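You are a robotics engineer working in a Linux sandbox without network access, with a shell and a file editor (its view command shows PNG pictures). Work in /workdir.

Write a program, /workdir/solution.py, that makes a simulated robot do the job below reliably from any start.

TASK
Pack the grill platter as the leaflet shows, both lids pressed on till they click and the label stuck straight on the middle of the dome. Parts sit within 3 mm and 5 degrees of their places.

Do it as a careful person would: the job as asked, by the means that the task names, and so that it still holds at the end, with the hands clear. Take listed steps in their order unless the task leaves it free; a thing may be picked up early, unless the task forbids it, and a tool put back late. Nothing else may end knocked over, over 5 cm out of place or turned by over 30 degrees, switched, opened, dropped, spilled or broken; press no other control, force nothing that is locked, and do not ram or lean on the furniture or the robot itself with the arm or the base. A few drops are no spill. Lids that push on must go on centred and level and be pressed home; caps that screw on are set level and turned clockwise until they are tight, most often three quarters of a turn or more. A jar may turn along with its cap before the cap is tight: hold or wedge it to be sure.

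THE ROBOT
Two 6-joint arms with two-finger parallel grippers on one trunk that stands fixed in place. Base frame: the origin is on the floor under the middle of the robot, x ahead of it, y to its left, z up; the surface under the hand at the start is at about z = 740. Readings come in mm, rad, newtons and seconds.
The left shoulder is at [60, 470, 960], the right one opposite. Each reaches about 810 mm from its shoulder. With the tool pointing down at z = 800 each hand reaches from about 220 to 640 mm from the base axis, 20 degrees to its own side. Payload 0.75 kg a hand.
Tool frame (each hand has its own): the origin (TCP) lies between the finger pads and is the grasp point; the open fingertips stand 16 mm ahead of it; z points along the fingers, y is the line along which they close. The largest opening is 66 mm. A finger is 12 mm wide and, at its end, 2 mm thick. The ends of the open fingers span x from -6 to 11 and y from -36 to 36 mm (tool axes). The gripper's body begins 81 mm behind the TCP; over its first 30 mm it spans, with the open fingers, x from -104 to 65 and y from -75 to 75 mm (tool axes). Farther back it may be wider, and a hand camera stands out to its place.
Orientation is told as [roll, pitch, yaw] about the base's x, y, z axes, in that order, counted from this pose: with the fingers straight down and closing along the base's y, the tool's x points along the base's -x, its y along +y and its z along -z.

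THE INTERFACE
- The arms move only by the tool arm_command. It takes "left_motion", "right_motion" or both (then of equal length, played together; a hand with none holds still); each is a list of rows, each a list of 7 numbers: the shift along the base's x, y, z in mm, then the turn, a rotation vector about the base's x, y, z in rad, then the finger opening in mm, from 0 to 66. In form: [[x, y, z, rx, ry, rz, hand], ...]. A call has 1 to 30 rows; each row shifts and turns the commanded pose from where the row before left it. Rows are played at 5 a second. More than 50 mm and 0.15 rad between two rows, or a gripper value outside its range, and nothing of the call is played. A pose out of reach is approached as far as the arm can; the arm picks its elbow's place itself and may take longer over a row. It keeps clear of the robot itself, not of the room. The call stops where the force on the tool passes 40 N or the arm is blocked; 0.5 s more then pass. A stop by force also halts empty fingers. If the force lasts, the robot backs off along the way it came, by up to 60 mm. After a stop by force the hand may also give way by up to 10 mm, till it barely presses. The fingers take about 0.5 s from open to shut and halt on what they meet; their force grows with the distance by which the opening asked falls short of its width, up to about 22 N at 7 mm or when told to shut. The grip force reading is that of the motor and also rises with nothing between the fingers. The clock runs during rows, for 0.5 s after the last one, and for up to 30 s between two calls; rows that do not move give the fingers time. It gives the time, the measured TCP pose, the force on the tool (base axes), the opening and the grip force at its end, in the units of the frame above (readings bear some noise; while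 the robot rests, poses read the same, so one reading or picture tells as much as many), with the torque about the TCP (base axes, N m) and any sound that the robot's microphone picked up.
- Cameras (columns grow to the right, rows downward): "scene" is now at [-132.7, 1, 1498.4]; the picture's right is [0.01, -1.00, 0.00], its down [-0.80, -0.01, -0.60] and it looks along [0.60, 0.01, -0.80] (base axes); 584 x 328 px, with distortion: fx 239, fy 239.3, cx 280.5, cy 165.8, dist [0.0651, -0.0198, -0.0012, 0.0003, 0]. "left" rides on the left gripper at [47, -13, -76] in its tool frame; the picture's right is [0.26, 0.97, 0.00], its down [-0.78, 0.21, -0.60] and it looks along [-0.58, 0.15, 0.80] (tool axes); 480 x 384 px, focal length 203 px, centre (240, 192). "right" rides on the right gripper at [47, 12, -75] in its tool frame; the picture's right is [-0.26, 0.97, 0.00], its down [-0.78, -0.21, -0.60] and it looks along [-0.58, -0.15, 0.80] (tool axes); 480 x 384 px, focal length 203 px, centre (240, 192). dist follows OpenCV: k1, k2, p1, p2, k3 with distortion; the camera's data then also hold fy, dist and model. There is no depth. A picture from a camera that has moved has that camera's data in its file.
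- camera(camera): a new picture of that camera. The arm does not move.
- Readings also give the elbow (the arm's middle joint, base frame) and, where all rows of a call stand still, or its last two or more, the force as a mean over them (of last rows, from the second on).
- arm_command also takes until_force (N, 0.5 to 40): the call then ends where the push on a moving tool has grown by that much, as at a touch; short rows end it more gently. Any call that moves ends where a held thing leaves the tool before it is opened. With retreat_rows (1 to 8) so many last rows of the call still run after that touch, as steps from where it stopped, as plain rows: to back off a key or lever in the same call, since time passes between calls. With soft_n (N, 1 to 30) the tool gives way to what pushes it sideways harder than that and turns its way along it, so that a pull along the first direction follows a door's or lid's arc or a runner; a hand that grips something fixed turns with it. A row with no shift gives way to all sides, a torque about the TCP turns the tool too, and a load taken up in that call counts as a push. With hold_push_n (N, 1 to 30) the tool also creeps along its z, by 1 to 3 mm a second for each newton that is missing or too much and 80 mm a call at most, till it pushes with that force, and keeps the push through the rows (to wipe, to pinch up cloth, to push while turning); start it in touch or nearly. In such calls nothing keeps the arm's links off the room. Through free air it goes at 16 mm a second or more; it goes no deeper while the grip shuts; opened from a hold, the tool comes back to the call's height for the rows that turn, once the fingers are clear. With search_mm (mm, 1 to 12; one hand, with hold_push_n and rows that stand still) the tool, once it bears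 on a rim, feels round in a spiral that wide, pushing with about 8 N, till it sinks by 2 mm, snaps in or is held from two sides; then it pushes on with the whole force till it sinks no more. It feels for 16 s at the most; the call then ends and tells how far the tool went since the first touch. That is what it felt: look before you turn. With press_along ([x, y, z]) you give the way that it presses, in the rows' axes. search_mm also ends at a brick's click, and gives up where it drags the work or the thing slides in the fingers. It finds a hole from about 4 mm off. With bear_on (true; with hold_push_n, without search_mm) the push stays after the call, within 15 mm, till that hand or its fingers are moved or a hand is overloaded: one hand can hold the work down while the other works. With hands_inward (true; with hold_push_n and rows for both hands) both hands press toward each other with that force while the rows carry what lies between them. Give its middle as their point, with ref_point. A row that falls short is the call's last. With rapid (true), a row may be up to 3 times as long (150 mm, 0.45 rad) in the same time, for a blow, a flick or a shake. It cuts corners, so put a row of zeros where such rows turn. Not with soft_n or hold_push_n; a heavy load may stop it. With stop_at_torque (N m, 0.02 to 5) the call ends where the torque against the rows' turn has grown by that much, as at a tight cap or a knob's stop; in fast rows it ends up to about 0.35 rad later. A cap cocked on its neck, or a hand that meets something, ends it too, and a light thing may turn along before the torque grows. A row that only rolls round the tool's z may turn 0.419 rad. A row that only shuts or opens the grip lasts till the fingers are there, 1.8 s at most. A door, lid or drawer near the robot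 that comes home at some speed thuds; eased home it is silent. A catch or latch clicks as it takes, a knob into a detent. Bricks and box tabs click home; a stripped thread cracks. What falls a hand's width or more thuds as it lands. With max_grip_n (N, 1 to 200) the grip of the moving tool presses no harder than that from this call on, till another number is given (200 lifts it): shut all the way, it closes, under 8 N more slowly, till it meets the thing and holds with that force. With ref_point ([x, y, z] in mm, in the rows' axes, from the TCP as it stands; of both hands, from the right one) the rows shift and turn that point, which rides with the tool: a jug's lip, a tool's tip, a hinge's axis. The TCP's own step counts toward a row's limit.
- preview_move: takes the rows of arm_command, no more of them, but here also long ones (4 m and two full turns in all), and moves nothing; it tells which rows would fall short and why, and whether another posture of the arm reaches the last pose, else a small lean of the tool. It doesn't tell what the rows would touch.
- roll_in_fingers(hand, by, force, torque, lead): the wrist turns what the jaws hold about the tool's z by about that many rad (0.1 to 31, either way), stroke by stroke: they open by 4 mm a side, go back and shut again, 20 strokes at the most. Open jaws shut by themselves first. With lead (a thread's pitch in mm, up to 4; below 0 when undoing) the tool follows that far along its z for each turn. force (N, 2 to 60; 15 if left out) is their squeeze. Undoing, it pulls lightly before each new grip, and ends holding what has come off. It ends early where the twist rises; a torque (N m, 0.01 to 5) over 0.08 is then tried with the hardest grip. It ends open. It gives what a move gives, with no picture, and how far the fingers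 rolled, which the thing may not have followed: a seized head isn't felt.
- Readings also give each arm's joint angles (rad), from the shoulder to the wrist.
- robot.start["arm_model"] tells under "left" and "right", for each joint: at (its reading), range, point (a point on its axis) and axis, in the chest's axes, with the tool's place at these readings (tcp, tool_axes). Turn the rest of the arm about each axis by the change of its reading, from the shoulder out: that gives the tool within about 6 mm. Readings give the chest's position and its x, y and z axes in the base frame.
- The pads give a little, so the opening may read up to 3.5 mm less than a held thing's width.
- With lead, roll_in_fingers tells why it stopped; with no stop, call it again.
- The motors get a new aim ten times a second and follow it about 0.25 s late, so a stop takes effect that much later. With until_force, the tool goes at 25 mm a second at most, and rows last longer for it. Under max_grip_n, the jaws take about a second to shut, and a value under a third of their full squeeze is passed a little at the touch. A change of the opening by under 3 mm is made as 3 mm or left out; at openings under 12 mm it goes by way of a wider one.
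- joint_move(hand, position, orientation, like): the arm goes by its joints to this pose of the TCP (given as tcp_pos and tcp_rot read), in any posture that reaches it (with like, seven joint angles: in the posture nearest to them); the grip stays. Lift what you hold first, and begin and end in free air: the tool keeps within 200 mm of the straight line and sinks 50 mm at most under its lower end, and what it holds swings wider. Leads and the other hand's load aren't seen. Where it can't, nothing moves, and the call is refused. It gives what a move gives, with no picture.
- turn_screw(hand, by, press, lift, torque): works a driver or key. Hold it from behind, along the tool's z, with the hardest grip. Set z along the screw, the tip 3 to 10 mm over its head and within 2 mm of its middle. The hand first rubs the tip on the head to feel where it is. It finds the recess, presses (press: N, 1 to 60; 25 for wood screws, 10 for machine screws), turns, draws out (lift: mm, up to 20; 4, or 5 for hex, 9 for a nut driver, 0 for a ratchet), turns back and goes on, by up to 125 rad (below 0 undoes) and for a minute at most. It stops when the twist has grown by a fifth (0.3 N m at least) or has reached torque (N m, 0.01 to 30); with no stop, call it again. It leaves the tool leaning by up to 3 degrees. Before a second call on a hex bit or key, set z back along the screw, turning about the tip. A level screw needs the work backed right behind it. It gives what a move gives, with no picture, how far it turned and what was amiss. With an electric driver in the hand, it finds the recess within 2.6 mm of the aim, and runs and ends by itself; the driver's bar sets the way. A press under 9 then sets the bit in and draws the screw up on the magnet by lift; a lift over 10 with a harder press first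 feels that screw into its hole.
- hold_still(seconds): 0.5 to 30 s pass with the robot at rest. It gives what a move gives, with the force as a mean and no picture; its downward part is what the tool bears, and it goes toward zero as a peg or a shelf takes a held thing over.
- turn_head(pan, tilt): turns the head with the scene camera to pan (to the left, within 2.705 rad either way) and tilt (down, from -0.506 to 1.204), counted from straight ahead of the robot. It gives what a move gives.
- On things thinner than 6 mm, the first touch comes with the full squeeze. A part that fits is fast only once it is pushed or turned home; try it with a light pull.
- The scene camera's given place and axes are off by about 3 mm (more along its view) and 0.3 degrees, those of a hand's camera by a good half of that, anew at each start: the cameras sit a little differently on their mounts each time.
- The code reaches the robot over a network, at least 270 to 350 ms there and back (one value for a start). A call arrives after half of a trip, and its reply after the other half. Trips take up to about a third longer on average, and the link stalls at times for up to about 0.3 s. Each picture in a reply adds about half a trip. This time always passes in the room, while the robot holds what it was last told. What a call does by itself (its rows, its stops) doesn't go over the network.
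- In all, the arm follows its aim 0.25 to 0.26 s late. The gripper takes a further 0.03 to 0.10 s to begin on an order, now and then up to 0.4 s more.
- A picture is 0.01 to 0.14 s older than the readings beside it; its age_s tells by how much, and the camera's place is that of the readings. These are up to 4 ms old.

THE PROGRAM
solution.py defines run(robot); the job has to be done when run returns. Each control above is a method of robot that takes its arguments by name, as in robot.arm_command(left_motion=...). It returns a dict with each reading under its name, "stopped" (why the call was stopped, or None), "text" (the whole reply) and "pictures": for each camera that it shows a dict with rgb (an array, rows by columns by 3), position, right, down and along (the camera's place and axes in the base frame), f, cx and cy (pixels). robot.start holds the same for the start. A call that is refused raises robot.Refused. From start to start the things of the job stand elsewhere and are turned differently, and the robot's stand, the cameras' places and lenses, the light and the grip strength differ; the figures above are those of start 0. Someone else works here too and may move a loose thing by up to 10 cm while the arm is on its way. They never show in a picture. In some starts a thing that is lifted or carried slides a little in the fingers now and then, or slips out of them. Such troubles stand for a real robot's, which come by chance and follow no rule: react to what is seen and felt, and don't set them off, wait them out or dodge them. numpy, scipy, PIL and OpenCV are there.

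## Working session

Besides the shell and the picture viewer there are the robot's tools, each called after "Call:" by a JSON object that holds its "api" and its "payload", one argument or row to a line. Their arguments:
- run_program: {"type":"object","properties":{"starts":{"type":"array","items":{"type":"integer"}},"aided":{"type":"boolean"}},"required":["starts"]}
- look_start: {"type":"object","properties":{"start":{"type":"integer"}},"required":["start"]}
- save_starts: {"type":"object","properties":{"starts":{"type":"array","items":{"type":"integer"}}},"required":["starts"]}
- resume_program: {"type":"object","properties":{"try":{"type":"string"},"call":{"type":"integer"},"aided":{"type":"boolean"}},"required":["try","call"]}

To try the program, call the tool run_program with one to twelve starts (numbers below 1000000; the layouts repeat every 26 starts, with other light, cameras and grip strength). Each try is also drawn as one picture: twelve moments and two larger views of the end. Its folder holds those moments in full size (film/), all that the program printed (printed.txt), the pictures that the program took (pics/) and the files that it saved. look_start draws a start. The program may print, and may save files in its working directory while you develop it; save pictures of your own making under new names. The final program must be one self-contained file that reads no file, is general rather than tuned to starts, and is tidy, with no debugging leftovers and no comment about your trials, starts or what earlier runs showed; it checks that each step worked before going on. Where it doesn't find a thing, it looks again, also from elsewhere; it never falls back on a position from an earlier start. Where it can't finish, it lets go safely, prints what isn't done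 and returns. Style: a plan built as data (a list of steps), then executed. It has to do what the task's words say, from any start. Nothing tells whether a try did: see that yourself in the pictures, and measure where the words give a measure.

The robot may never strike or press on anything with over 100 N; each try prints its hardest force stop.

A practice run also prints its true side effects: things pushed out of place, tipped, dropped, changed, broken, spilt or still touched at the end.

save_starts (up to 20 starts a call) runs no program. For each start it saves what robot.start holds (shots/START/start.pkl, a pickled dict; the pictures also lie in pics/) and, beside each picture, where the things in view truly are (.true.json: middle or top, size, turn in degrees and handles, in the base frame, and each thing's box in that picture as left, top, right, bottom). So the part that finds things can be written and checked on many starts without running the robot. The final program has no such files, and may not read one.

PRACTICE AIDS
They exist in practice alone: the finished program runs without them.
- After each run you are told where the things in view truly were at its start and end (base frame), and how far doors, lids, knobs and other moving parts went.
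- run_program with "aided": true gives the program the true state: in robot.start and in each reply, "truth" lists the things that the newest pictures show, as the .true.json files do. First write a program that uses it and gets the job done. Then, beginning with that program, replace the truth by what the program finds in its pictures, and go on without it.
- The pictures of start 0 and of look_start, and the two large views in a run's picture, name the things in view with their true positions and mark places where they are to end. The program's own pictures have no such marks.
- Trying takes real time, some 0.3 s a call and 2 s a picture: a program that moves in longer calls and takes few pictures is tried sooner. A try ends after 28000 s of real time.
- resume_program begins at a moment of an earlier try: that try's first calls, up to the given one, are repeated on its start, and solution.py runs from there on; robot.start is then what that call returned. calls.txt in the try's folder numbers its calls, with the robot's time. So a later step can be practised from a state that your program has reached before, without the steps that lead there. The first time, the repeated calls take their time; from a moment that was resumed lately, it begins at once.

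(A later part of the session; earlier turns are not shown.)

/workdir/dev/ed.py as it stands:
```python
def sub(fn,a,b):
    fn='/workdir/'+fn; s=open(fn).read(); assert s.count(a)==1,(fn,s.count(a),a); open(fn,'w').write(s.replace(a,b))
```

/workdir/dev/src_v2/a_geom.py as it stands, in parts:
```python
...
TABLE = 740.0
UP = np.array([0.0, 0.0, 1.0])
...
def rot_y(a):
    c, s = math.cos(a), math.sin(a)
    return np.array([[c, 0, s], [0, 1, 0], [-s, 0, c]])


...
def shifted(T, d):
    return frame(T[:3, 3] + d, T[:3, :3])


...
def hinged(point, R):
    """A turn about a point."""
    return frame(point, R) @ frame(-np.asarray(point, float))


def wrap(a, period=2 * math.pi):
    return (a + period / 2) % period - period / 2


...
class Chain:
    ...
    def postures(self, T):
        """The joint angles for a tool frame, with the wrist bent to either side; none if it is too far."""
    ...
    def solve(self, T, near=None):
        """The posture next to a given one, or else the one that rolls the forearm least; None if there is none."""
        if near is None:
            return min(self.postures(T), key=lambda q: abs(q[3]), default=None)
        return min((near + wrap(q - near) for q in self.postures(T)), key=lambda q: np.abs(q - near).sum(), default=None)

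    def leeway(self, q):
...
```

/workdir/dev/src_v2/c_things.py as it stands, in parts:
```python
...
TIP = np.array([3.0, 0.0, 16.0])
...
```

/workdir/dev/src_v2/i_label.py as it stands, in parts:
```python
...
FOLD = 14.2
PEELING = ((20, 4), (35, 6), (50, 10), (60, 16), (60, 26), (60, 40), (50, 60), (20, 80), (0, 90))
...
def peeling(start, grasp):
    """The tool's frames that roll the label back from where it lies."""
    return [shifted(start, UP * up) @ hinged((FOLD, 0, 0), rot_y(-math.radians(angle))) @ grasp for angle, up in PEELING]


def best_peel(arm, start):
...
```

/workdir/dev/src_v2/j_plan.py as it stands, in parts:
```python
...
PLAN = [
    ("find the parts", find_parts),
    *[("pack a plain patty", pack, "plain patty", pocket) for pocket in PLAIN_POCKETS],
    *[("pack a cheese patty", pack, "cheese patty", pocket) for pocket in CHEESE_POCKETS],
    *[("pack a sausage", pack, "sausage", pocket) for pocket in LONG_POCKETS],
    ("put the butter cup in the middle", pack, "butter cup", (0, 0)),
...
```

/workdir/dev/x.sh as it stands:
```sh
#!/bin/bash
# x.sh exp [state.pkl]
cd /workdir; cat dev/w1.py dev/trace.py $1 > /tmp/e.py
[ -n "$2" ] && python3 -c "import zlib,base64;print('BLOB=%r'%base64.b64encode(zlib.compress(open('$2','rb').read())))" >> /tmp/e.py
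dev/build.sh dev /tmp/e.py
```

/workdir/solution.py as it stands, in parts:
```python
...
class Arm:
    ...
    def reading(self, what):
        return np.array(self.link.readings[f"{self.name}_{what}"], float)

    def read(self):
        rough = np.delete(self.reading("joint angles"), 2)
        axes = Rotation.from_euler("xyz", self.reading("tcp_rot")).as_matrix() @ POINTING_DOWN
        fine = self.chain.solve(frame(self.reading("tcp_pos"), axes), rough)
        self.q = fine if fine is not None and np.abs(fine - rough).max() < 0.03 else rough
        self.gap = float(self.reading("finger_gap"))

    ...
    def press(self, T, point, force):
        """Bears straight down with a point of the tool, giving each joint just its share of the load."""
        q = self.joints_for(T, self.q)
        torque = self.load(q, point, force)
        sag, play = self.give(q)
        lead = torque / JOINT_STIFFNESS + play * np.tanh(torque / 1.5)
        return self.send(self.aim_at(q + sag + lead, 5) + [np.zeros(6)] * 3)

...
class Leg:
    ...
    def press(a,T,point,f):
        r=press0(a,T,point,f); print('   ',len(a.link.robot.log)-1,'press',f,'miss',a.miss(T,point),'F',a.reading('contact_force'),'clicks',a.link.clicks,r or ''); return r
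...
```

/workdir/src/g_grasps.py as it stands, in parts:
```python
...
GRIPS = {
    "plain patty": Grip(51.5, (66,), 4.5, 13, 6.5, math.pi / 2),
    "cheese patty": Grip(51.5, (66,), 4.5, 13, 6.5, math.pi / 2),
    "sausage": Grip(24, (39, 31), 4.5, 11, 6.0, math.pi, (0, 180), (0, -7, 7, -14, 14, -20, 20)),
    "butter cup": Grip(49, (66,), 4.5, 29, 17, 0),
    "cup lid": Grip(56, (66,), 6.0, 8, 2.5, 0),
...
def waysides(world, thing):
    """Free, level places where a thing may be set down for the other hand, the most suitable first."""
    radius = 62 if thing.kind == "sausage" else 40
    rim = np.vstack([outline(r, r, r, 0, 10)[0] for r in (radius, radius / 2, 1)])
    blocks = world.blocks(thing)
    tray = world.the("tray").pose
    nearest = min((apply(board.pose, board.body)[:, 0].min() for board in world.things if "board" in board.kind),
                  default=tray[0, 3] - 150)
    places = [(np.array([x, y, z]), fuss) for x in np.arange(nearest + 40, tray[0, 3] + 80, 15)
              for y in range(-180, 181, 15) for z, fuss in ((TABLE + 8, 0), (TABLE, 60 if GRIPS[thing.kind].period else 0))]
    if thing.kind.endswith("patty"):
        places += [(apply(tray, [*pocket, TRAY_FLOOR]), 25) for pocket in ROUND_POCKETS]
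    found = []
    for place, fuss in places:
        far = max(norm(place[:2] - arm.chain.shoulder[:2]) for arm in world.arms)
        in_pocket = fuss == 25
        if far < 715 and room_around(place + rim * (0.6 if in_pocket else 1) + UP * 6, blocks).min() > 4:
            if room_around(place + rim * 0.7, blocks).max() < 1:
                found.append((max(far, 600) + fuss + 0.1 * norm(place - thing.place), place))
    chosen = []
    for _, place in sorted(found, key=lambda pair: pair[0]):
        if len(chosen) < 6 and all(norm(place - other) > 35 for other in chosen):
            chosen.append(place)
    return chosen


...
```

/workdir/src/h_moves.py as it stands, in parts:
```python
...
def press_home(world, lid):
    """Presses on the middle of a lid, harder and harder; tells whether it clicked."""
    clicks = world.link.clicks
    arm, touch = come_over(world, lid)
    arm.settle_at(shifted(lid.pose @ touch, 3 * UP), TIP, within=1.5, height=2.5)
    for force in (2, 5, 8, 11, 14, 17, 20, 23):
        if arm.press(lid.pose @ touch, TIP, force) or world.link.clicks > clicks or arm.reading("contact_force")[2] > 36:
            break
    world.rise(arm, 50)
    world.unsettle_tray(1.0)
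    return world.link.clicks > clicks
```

```bash
cd /workdir; python3 - <<'E'
import sys; sys.path.insert(0,'dev')
from ed import sub
sub('src/a_geom.py','''        return min((near + wrap(q - near) for q in self.postures(T)), key=lambda q: np.abs(q - near).sum(), default=None)
''','''        unwrapped = [near + wrap(q - near) for q in self.postures(T)]
        return min(unwrapped, key=lambda q: np.abs(q - near).sum(), default=None)
''')
sub('src/g_grasps.py','''    places = [(np.array([x, y, z]), fuss) for x in np.arange(nearest + 40, tray[0, 3] + 80, 15)
              for y in range(-180, 181, 15) for z, fuss in ((TABLE + 8, 0), (TABLE, 60 if GRIPS[thing.kind].period else 0))]
''','''    levels = ((TABLE + 8, 0), (TABLE, 60 if GRIPS[thing.kind].period else 0))
    places = [(np.array([x, y, z]), fuss) for x in np.arange(nearest + 40, tray[0, 3] + 80, 15)
              for y in range(-180, 181, 15) for z, fuss in levels]
''')
sub('src/h_moves.py','''        if arm.press(lid.pose @ touch, TIP, force) or world.link.clicks > clicks or arm.reading("contact_force")[2] > 36:
''','''        stopped = arm.press(lid.pose @ touch, TIP, force)
        if stopped or world.link.clicks > clicks or arm.reading("contact_force")[2] > 36:
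''')
sub('src/i_label.py','''    return [shifted(start, UP * up) @ hinged((FOLD, 0, 0), rot_y(-math.radians(angle))) @ grasp for angle, up in PEELING]
''','''    return [shifted(start, UP * up) @ hinged((FOLD, 0, 0), rot_y(-math.radians(angle))) @ grasp
            for angle, up in PEELING]
''')
E
dev/build.sh; python3 - <<'E'
import ast,re,collections
s=open('/workdir/solution.py').read(); t=ast.parse(s)
words=collections.Counter(re.findall(r'[A-Za-z_]\w*',s))
for n in ast.walk(t):
    if isinstance(n,(ast.FunctionDef,ast.ClassDef)) and words[n.name]<2: print('unused def',n.name)
    if isinstance(n,ast.FunctionDef):
        names={x.id for x in ast.walk(n) if isinstance(x,ast.Name) and isinstance(x.ctx,ast.Load)}
        for a in n.args.args+n.args.kwonlyargs:
            if a.arg not in names and a.arg!='self': print('unused arg',n.name,a.arg)
        for x in ast.walk(n):
            if isinstance(x,ast.Name) and isinstance(x.ctx,ast.Store) and x.id not in names and x.id!='_': print('unused local',n.name,x.id)
    if isinstance(n,ast.Attribute) and isinstance(n.ctx,ast.Store) and words[n.attr]<2: print('unused attr',n.attr)
for n in t.body:
    if isinstance(n,ast.Assign):
        for x in ast.walk(n):
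            if isinstance(x,ast.Name) and isinstance(x.ctx,ast.Store) and words[x.id]<2: print('unused global',x.id)
E
head -c 600 solution.py; sed -n 90,180p src/c_things.py; cat dev/score.py
```

```text
2314 solution.py
unused def run
import copy
import itertools
import math

import cv2
import numpy as np
from scipy.spatial.transform import Rotation

TABLE = 740.0
UP = np.array([0.0, 0.0, 1.0])
POINTING_DOWN = np.diag([-1.0, 1.0, -1.0])


class Trouble(Exception):
    """A step did not work out."""


# ---------------------------------------------------------------- geometry

def rot_x(a):
    c, s = math.cos(a), math.sin(a)
    return np.array([[1, 0, 0], [0, c, -s], [0, s, c]])


def rot_y(a):
    c, s = math.cos(a), math.sin(a)
    return np.array([[c, 0, s], [0, 1, 0], [-s, 0, c]])


def rot_z(a):
    c, s = math.cos(a)
# A finger, as two convex pieces, when shut; and its three edges that stand out in the hand's picture.
FINGER = (np.array([[9, 0, 16], [-3, 0, 16], [8, 2, 16], [-2, 2, 16], [-26, 4, -53], [-30, 30, -75],
                    [16, 0, -40], [18, 24, -40]], float),
          np.array([[26, 18, -42], [24, 4, -40], [34, 7, -56], [30, 24, -50], [-21, 6, -56], [-15, 5, -78],
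                    [32, 6, -73], [20, 28, -73], [-30, 30, -78]], float))
FINGER_EDGES = (((-1.8, 0.2, 16.1), (-21.7, 5.6, -40.1), 24), ((-1, 0.1, 16.7), (7, 0.2, 16.9), 6),
                ((8.2, 2.8, 16.0), (14.6, 15.6, -14.8), 16))

# The rest of the hand: the fingers' rail, a rear housing and the motor as x, y and z ranges, and the camera.
HAND_BOXES = ((-20, 20, -75, 75, -103, -81), (-104, -28, -28, 28, -140, -103), (-32, 32, -36, 36, -215, -103))
HAND_CAMERA = np.array([(x, y, z) for x, z in ((55, -70), (65, -84), (50, -98), (38, -82)) for y in (-25, -8, 8, 25)])


def hand_shell():
    points = [HAND_CAMERA]
    for ranges in HAND_BOXES:
        low, high = np.array(ranges[::2]), np.array(ranges[1::2])
        grid = np.array(list(itertools.product(*(np.linspace(a, b, (b - a) // 24 + 2) for a, b in zip(low, high)))))
        points.append(grid[((grid == low) | (grid == high)).any(1)])
    return np.vstack(points)


HAND_SHELL = hand_shell()


def finger_shell(gap):
    return np.array([(x, side * (gap / 2 + y), 16 - back) for back in (0, 4, 8, 13, 19, 27, 38, 52, 68)
                     for x in (-3 - back / 3, 3, 9 + back / 8 + max(0, back - 40) * 0.6)
                     for y in (0, 2 + back * 0.39) for side in (1, -1)])


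def room_around(points, blocks):
    """Each point's distance from the nearest block, or from the table."""
    x, y, yaw, a, b, r, top, wall = blocks.T
    dx, dy = points[:, :1] - x, points[:, 1:2] - y
    beside = beyond_outline(dx * np.cos(yaw) + dy * np.sin(yaw), dy * np.cos(yaw) - dx * np.sin(yaw), a, b, r)
    beside = np.where(wall > 0, np.maximum(beside, -beside - wall), beside)
    above = points[:, 2:] - top
    room = np.where((beside > 0) & (above > 0), np.hypot(beside, above), np.maximum(beside, above))
    return np.minimum(room.min(1, initial=1000), points[:, 2] - TABLE)


RESTING = np.array([1, 1, 0.02, 0.0002, 0.0002, 0.012])


class Thing:
    """Something on the table or in a hand; its frame is kept in the axes of whatever carries it."""

    def __init__(self, kind, belief):
        self.kind, self.belief = kind, belief
        self.body, self.colour = KINDS[kind]
        self.part = belief.add(np.ones(6))
        self.base = self.holder = self.origin = self.fixed_to = self.sight = None
        self.lost = self.veiled = False
        self.flat_from = -math.inf

    def put(self, T, spread, holder=None, about=None):
        self.base, self.holder, self.lost = T, holder, False
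        self.belief.reset(self.part, np.full(6, 1e-5))
        self.unsettle(spread, about)

    def unsettle(self, spread, about=None):
        """Allows that the thing has shifted and turned: in its own axes, or if held, in those of the fingers."""
        if about is None:
            about = self.local[:3, 3] if self.holder is None else TIP
        lever = np.eye(6)
        lever[:3, 3:] = np.cross(self.local[:3, 3] - about, np.eye(3))
        if self.holder is None:
            lever = lever @ np.kron(np.eye(2), rot_z(yaw_of(self.local)))
        self.belief.cov[self.part, self.part] += lever @ np.diag(np.square(spread)) @ lever.T

    def fix_to(self, other, seat):
        self.part, self.base, self.holder, self.fixed_to = other.part, other.base @ seat, None, other

    @property
    def local(self):
        return nudged(self.base, self.belief.x[self.part])

    @property
    def pose(self):
        return self.local if self.holder is None else self.holder.pose @ self.local

    @property
    def place(self):
        return self.pose[:3, 3]

    def blocks(self):
        T = self.pose
        return [(*apply(T, [x, y, 0])[:2], yaw_of(T), a, b, r, T[2, 3] + top, wall)
                for x, y, a, b, r, top, wall in BLOCKS[self.kind]]
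# score.py run.. : errors of the last known truth of aided runs;  score.py - : paste "truly, at the end" lines
import sys,glob,pickle,re,numpy as np
def rz(a): a=np.radians(a); return np.array([[np.cos(a),-np.sin(a)],[np.sin(a),np.cos(a)]])
def wrap(a,p): return (a+p/2)%p-p/2
P={'plain patty':[(-104,70),(-104,-70),(104,0)],'cheese-topped patty':[(-104,0),(104,70),(104,-70)],'beef sausage':[(0,y) for y in(86.5,50.7,-50.7,-86.5)],'butter cup':[(0,0)],'cup lid':[(0,0)],'clear dome lid':[(0,0)],'platter label':[(0,0)]}
def score(T):
    tr=[t for t in T if t[0]=='platter tray']
    if not tr: return 'no tray'
    _,c,yaw=tr[0]; out=[]; bad=[]
    for k,ps in P.items():
        s=[]
        for n,p,y in T:
            if n!=k: continue
            l=rz(-yaw)@(np.array(p[:2])-c[:2]); d=min(np.linalg.norm(l-q) for q in ps); a=wrap(y-yaw,90 if 'patty' in k else 360 if 'label' in k else 180)
            if 'cup' in k: a=0
            s.append('%.1f/%d'%(d,round(a))+('' if k in('plain patty','cheese-topped patty','beef sausage') else '@%d'%p[2]))
            if d>3 or (abs(a)>5 and k!='plain patty'): bad.append(k.split()[-1])
        out.append(k.split()[0][:3]+('' if 'patty' in k else k.split()[-1][:3])+' '+' '.join(s))
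    return ' | '.join(out)+'  BAD %s'%bad*bool(bad)
if sys.argv[1]=='-':
    for line in sys.stdin:
        T=[(m[0].strip(),np.array(eval(m[1])),float(m[2])) for m in re.findall(r'(?:: |; )([a-z\- ]+) middle (\[[^\]]*\]), turned (-?[\d.]+)',line)]
        if T: print(score(T))
else:
  for a in sys.argv[1:]:
    for r in sorted(glob.glob('/workdir/runs/%s*'%a)):
        log=pickle.load(open(r+'/log.pkl','rb')); tr=[e[2]['truth'] for e in log if e[2].get('truth')]
        if tr: print(r.split('/')[-1],score([(t['name'],np.array(t['centre']),t['yaw']) for t in tr[-1]]))
```

```bash
cd /workdir; cat src/d_vision.py
```

```text
# ---------------------------------------------------------------- pictures

def sample(image, uv, mode=cv2.INTER_LINEAR, outside=0):
    uv = np.asarray(uv, np.float32)
    flat = uv.reshape(-1, 1, 2) if uv.ndim != 3 else uv
    if flat.size == 0:
        return np.zeros(uv.shape[:-1] + image.shape[2:], image.dtype)
    parts = [cv2.remap(image, flat[k:k + 30000], None, mode, borderValue=outside) for k in range(0, len(flat), 30000)]
    return np.concatenate(parts).reshape(uv.shape[:-1] + image.shape[2:])


class View:
    """A picture, its camera, and maps of the colours that the things are told by."""

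    def __init__(self, picture, pose=None):
        self.focus = np.array([picture["f"], picture.get("fy", picture["f"])], float)
        self.centre = np.array([picture["cx"], picture["cy"]], float)
        self.lens = picture.get("dist")
        axes = np.array([picture["right"], picture["down"], picture["along"]], float).T
        self.pose = frame(picture["position"], axes) if pose is None else pose
        rgb = picture["rgb"].astype(np.float32)
        self.size = np.array(rgb.shape[1::-1])
        pixels = rgb.reshape(-1, 3)[::7]
        grey = pixels[(pixels.min(1) > 70) & (pixels.max(1) < 245) & (pixels.max(1) < 1.5 * pixels.min(1))]
        cast = np.median(grey / grey.mean(1, keepdims=True), 0) if len(grey) > 200 else np.ones(3, np.float32)
        self.rgb = rgb / cast
        r, g, b = cv2.split(cv2.GaussianBlur(self.rgb, (0, 0), 0.6))
        light = (r + g + b) / 3
        self.maps = {
            "red": (r - np.minimum(g, b)) / 70,
            "yellow": (np.minimum(r, g) - b) / 35,
            "green": (g - np.maximum(r, b)) / 35,
            "greenish": np.clip((g - np.maximum(r, b)) / (g + 15) * 4, 0, 1),
            "dark": np.clip((140 - light) / 100, 0, 1),
            "shade": -np.log(light + 8) * 1.5,
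            "light": light / 100,
            "white": cv2.morphologyEx(np.minimum(g, b), cv2.MORPH_CLOSE, np.ones((7, 7))) / 100,
        }
        blue = cv2.GaussianBlur((b - r) / light.clip(60), (0, 0), 1.0)
        grain = np.median(np.abs(blue[2:] - blue[:-2])[light[2:] > 80]) if light.max() > 90 else 1
        self.maps["blue"] = blue * 0.06 / max(grain, 0.002)
        self.hidden = np.zeros(rgb.shape[:2], np.uint8)

    def project(self, P):
        X = (P - self.pose[:3, 3]) @ self.pose[:3, :3]
        xy = X[..., :2] / np.maximum(X[..., 2:], 1)
        if self.lens is not None:
            k1, k2, p1, p2, k3 = self.lens
            x, y = xy[..., :1], xy[..., 1:]
            r2 = np.minimum(x * x + y * y, 2.6)
            xy = xy * (1 + r2 * (k1 + r2 * (k2 + r2 * k3))) + np.concatenate(
                [2 * p1 * x * y + p2 * (r2 + 2 * x * x), 2 * p2 * x * y + p1 * (r2 + 2 * y * y)], -1)
        return self.centre + self.focus * xy, X[..., 2]

    def within(self, uv, margin=2):
        return np.all((uv >= margin) & (uv <= self.size - 1 - margin), -1)

    def cover(self, mask, vertices, value=1):
        """Paints a convex body's shape into a mask."""
        uv, depth = self.project(vertices)
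        if (depth > 3).sum() > 2:
            hull = cv2.convexHull(np.clip(uv[depth > 3] * 4, -20000, 20000).astype(np.int32))
            cv2.fillConvexPoly(mask, hull, value, shift=2)

    def silhouette(self, vertices, step=3.0):
        """Points along a convex body's outline, with the outward normals in the picture."""
        uv, depth = self.project(vertices)
        ahead = depth > 15
        if ahead.sum() < 3:
            return np.zeros((0, 3)), np.zeros((0, 2))
        vertices, uv, depth = vertices[ahead], uv[ahead], depth[ahead]
        a = cv2.convexHull(uv.astype(np.float32), returnPoints=False)[:, 0]
        b = np.roll(a, -1)
        side = uv[b] - uv[a]
        length = np.linalg.norm(side, axis=1) + 1e-9
        ends = np.r_[0, np.cumsum(length)]
        along = np.arange(step / 2, ends[-1], step)
        k = np.searchsorted(ends, along) - 1
        t = (along - ends[k]) / length[k]
        t = t * depth[a[k]] / (t * depth[a[k]] + (1 - t) * depth[b[k]])
        points = vertices[a[k]] + (vertices[b[k]] - vertices[a[k]]) * t[:, None]
        normals = np.c_[side[k, 1], -side[k, 0]] / length[k, None]
        if ((uv[a[k]] - uv.mean(0)) * normals).sum() < 0:
            normals = -normals
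        whole = ahead.all() | (np.linalg.norm(vertices[b[k]] - vertices[a[k]], axis=1) < 12)
        return points[whole], normals[whole]

    def across(self, points, tangents, toward):
        """Normals in the picture of lines through points, on the side of the given directions."""
        uv = self.project(points)[0]
        d = self.project(points + 0.2 * tangents)[0] - uv
        n = np.c_[d[:, 1], -d[:, 0]] / (np.linalg.norm(d, axis=1, keepdims=True) + 1e-9)
        reach = ((self.project(points + toward)[0] - uv) * n).sum(1)
        return n * np.sign(reach)[:, None], np.abs(reach)

    def find_edges(self, colour, points, normals, span, hidden, least):
        """Looks along each normal for the place where a colour ends.

        Gives the pixels, which points could be looked at, and which of them showed an edge.
        """
        uv = self.project(points)[0]
        t = np.arange(-span - 1.5, span + 1.6, 0.5)
        line = uv[:, None] + normals[:, None] * t[None, :, None]
        sideways = normals[:, None, ::-1] * [1, -1]
        blocked = (sample(hidden, line, cv2.INTER_NEAREST, 1) > 0) | ~self.within(line, 1)

        def fall_of(name, asides=(0,)):
            values = np.mean([sample(self.maps[name], line + k * sideways) for k in asides], 0)
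            return np.where(blocked[:, :-4] | blocked[:, 4:], 0, values[:, :-4] - values[:, 4:])

        if colour == "clear":
            # Clear plastic shows by its blue tinge, and by a step in brightness either way.
            fall = fall_of("blue", (-3, 0, 3)) + 0.4 * np.tanh(np.abs(fall_of("shade", (-2, 0, 2))) / 0.2)
            blocked |= (sample(self.maps["light"], line[:, len(t) // 2 - 5:len(t) // 2 + 6]) > 2.35).all(1)[:, None]
        else:
            fall = fall_of(colour)
        t = t[2:-2]
        k = np.clip((fall * (1 - 0.5 * (t / (span + 1)) ** 2)).argmax(1), 1, len(t) - 2)
        a, b, c = (fall[np.arange(len(uv)), k + j] for j in (-1, 0, 1))
        offset = t[k] + 0.5 * np.clip(0.5 * (a - c) / np.minimum(a - 2 * b + c, -1e-6), -1, 1)
        middle = len(t) // 2 + 2
        open_ = ~blocked[:, middle - 3:middle + 4].any(1)
        return uv + normals * offset[:, None], open_, open_ & (b > least) & (a > 0) & (c > 0)


def grown(mask, by):
    return cv2.dilate(mask, np.ones((2 * by + 1, 2 * by + 1), np.uint8))


def finger_pieces(gap):
    return [(piece + [0, gap / 2, 0]) * [1, k, 1] for piece in FINGER for k in (1, -1)]


def arm_mask(view, arm):
    """Where an arm and its hand stand in a picture."""
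    mask = np.zeros_like(view.hidden)
    tool, joints, _ = arm.chain.links(arm.q + arm.error(arm.q))
    for piece in [box(*ranges) for ranges in HAND_BOXES] + [HAND_CAMERA] + finger_pieces(arm.gap):
        view.cover(mask, apply(tool, piece))
    for a, b in ((joints[0] - 120 * UP, joints[0]), (joints[0], joints[2]), (joints[2], joints[3])):
        for t in np.linspace(0, 1, 9):
            view.cover(mask, box(-42, 42, -42, 42, -42, 42) + a + (b - a) * t)
    return grown(mask, 4)


def clear_of(view, body, points, normals, by):
    """Those points of an outline that lie so many pixels clear of a body."""
    covered = np.zeros_like(view.hidden)
    view.cover(covered, body)
    clear = sample(grown(covered, by), view.project(points)[0], cv2.INTER_NEAREST) == 0
    return points[clear], normals[clear]


def thing_edges(view, thing, span):
    """The edges that a thing should show, in groups of (colour, points, normals, share of full weight)."""
    T = thing.pose
    if thing.kind == "dome":
        groups = [("clear", *view.silhouette(apply(T, thing.body)), 0.5)]
        for top, rib in zip(RIB_TOPS, RIBS):
            points, normals = view.silhouette(apply(T, rib))
            if thing.colour == "light":
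                groups.append(("light", *view.silhouette(apply(T, top)), 1))
                points, normals = clear_of(view, apply(T, top), points, normals, int(span) + 2)
            groups.append((thing.colour, points, normals, 1))
        return groups
    if thing.kind == "label":
        eye = apply(inv(T), view.pose[:3, 3])
        faces = (("white", LABEL_PAPER), ("red", LABEL_BAND)) if eye[2] > 0.25 * norm(eye) else ()
        return [(colour, points[flat], normals[flat], 1) for colour, face in faces
                for points, normals in [view.silhouette(apply(T, face))]
                for flat in [apply(inv(T), points)[:, 0] > thing.flat_from]]
    if thing.kind == "butter cup":
        return [("yellow", *view.silhouette(apply(T, BUTTER)), 1)]
    if thing.kind == "cup lid":
        # The lid's wall may be as green as its top or much darker: the two edges must not be taken for each other.
        top, outward = view.silhouette(apply(T, LID_TOP))
        wall = ((view.project(top - T[:3, 2] * 10.7)[0] - view.project(top)[0]) * outward).sum(1)
        distinct = (wall < 1) | (wall > span + 4)
        points, normals = view.silhouette(apply(T, thing.body))
        low = apply(inv(T), points)[:, 2] < 8
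        return [("green", top[distinct], outward[distinct], 1), ("greenish", points[low], normals[low], 0.5)]
    if thing.kind == "cheese patty":
        return [("red", *clear_of(view, apply(T, CHEESE), *view.silhouette(apply(T, PATTY)), 2), 1),
                ("yellow", *view.silhouette(apply(T, CHEESE)), 1)]
    groups = [(thing.colour, *view.silhouette(apply(T, thing.body)), 2 if thing.kind == "tray" else 1)]
    if thing.kind == "tray" and span <= 4 and not thing.veiled:
        points, facing, rises = TRAY_WALLS
        sight = apply(inv(T), view.pose[:3, 3]) - points
        sight /= np.linalg.norm(sight, axis=1, keepdims=True)
        at_rim = points + sight * ((26 - points[:, 2]) / np.maximum(sight[:, 2], 0.01))[:, None]
        shows = ((sight * facing).sum(1) > 0.15) & (
            (points[:, 2] > 20) | (np.abs(at_rim[:, :2]) < [150, 110]).all(1))
        points, facing, rises = apply(T, points[shows]), facing[shows] @ T[:3, :3].T, rises[shows]
        normals, width = view.across(points, np.cross(facing, UP), -UP * rises[:, None])
        groups.append(("shade", points[width > 0.25], normals[width > 0.25], 4))
    return groups


def finger_edges(view, arm):
    T, groups = arm.pose, []
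    for k in (1, -1):
        for a, b, count in FINGER_EDGES:
            a, b = ((np.array(v) + [0, arm.gap / 2, 0]) * [1, k, 1] for v in (a, b))
            points = apply(T, a + (b - a) * np.linspace(0.08, 0.9, count)[:, None])
            inside = apply(T, [0, k * (arm.gap / 2 + 4), -10])
            groups.append((points, -view.across(points, np.tile(T[:3, :3] @ (b - a), (count, 1)) / 20,
                                                (inside - points) * 0.05)[0]))
    return [("dark", np.vstack([g[0] for g in groups]), np.vstack([g[1] for g in groups]), 2)]


class Fit:
    """Fits the believed world to one picture of a hand's camera, by the things' edges."""

    def __init__(self, arm, view, things):
        self.arm, self.view, self.belief = arm, view, arm.belief
        self.things = things
        self.prior = self.belief.x.copy()
        self.certainty = np.linalg.inv(self.belief.cov)
        self.information = self.certainty
        self.support = {}

    def mask_for(self, thing):
        """Where the fingers, the other arm and nearer things hide a thing."""
        eye = self.view.pose[:3, 3]
        mask = np.zeros_like(self.view.hidden)
        for other in self.things:
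            if other is not thing and other.kind not in ("tray", "dome") and thing.kind not in ("label", "dome") and (
                    thing.kind == "tray" or other.kind == "label" or norm(other.place - eye) < norm(thing.place - eye)):
                self.view.cover(mask, apply(other.pose, other.body))
            if other.kind == "tray" and thing.kind in FOOD + ("cup lid",) and thing.holder is None:
                x, y, _ = apply(inv(other.pose), np.linspace(thing.place, eye, 20)).T
                outside = beyond_outline(x, y, 160, 120, 20) > 0
                if outside[0] and not outside.all():
                    self.view.cover(mask, apply(other.pose, other.body))
            if other.kind == "dome" and thing.veiled:
                for rib in RIBS:
                    self.view.cover(mask, apply(other.pose, rib))
        return grown(mask, 3) | self.view.hidden

    def measure(self, thing, span):
        view, found, looked = self.view, [], 0
        if thing is None:
            groups, hidden = finger_edges(view, self.arm), np.zeros_like(view.hidden)
        else:
            groups = thing_edges(view, thing, span)
            groups = [(c, P[k], n[k], share) for c, P, n, share in groups
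                      for k in [view.within(view.project(P)[0]) & (view.project(P)[1] > 15)] if k.sum() > 3]
            hidden = self.mask_for(thing) if groups else None
        carrier = self.arm.pose if thing is None else thing.pose
        least = 0.06 if thing is not None and thing.veiled else 0.15
        for colour, points, normals, share in groups:
            pixels, open_, seen = view.find_edges(colour, points, normals, span, hidden, least)
            looked += open_.sum()
            if seen.sum() > 3:
                found.append((apply(inv(carrier), points[seen]), normals[seen], pixels[seen], share,
                              0.55 if colour == "red" else 0.1))
        return found, looked

    def residuals(self, thing, local, normals, pixels):
        """How far the edges lie from the model, and how that changes with the belief."""
        arm, view = self.arm, self.view
        tool, eye, axes = arm.pose, view.pose[:3, 3], view.pose[:3, :3]
        carrier = tool if thing is None else thing.pose
        points = apply(carrier, local)
        uv, depth = view.project(points)
        pull = np.c_[normals * view.focus, -(normals * (uv - view.centre)).sum(1)] @ axes.T / depth[:, None]

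        def by_motion(about, R=np.eye(3)):
            return np.c_[pull @ R, np.cross(points - about, pull) @ R]

        J = np.zeros((len(points), len(self.prior)))
        J[:, arm.mount] = -by_motion(eye, tool[:3, :3])
        holder = arm if thing is None else thing.holder
        if thing is not None:
            J[:, thing.part] = by_motion(carrier[:3, 3], np.eye(3) if holder is None else holder.pose[:3, :3])
        for mover, sign in ((arm, -1), (holder, 1)):
            if mover is not None and holder is not arm:
                by_joints = sign * by_motion(eye) @ mover.chain.jacobian(mover.q + mover.error(mover.q), eye)
                J[:, mover.offset] += by_joints
                J[:, mover.wobble] += by_joints
        return ((pixels - uv) * normals).sum(1), J, view.focus[0] / depth

    def refine(self, subjects, spans):
        for span in spans:
            self.view.pose = self.arm.camera
            measured = [(thing, *self.measure(thing, span)) for thing in subjects]
            scale = max(span / 4, 0.6)
            for _ in range(3):
                H, b = self.certainty.copy(), self.certainty @ (self.prior - self.belief.x)
                for thing, found, looked in measured:
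                    agreeing = 0
                    for local, normals, pixels, share, lumps in found:
                        r, J, zoom = self.residuals(thing, local, normals, pixels)
                        rough = zoom * lumps
                        stray = r - np.clip(np.median(r), -0.7, 0.7)
                        w = min(1, 20 * share / len(r)) / (scale ** 2 + rough ** 2 + stray ** 2)
                        # All of an outline's edges may lie a little too far out or in.
                        common, total = J.T @ w, w.sum() + 1 / (0.4 ** 2 + np.mean(rough) ** 2)
                        H += J.T @ (J * w[:, None]) - np.outer(common, common) / total
                        b += J.T @ (w * r) - common * (w @ r) / total
                        agreeing += int((np.abs(r) < np.hypot(1.6, 2.2 * rough)).sum())
                    self.support[thing] = (agreeing, int(looked))
                self.belief.x += np.linalg.solve(H, b)
                self.information = H
                self.view.pose = self.arm.camera

    def agrees(self, thing, least=12, share=0.55):
        agreeing, looked = self.support.get(thing, (0, 0))
        return agreeing >= least and agreeing >= share * looked

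    def denies(self, thing):
        agreeing, looked = self.support.get(thing, (0, 0))
        return looked >= 10 and agreeing < 0.35 * looked

    def undo(self):
        self.belief.x = self.prior.copy()
        self.information = self.certainty
        self.view.pose = self.arm.camera

    def keep(self):
        self.belief.cov = np.linalg.inv(self.information)
```

```bash
cd /workdir; python3 - <<'E'
p='/workdir/src/a_geom.py'; s=open(p).read()
s='''"""Packs the grill platter: patties, sausages and butter cup into the tray, both lids on, the label on the dome.

The head's camera finds the parts. The hands' cameras then keep one joint estimate of where the parts are and
of how far each arm is off its readings, and every move is steered by it. PLAN, at the end, lists the steps.
"""

'''+s
open(p,'w').write(s)
E
dev/x.sh dev/none.py
```

```text
2457 solution.py
```

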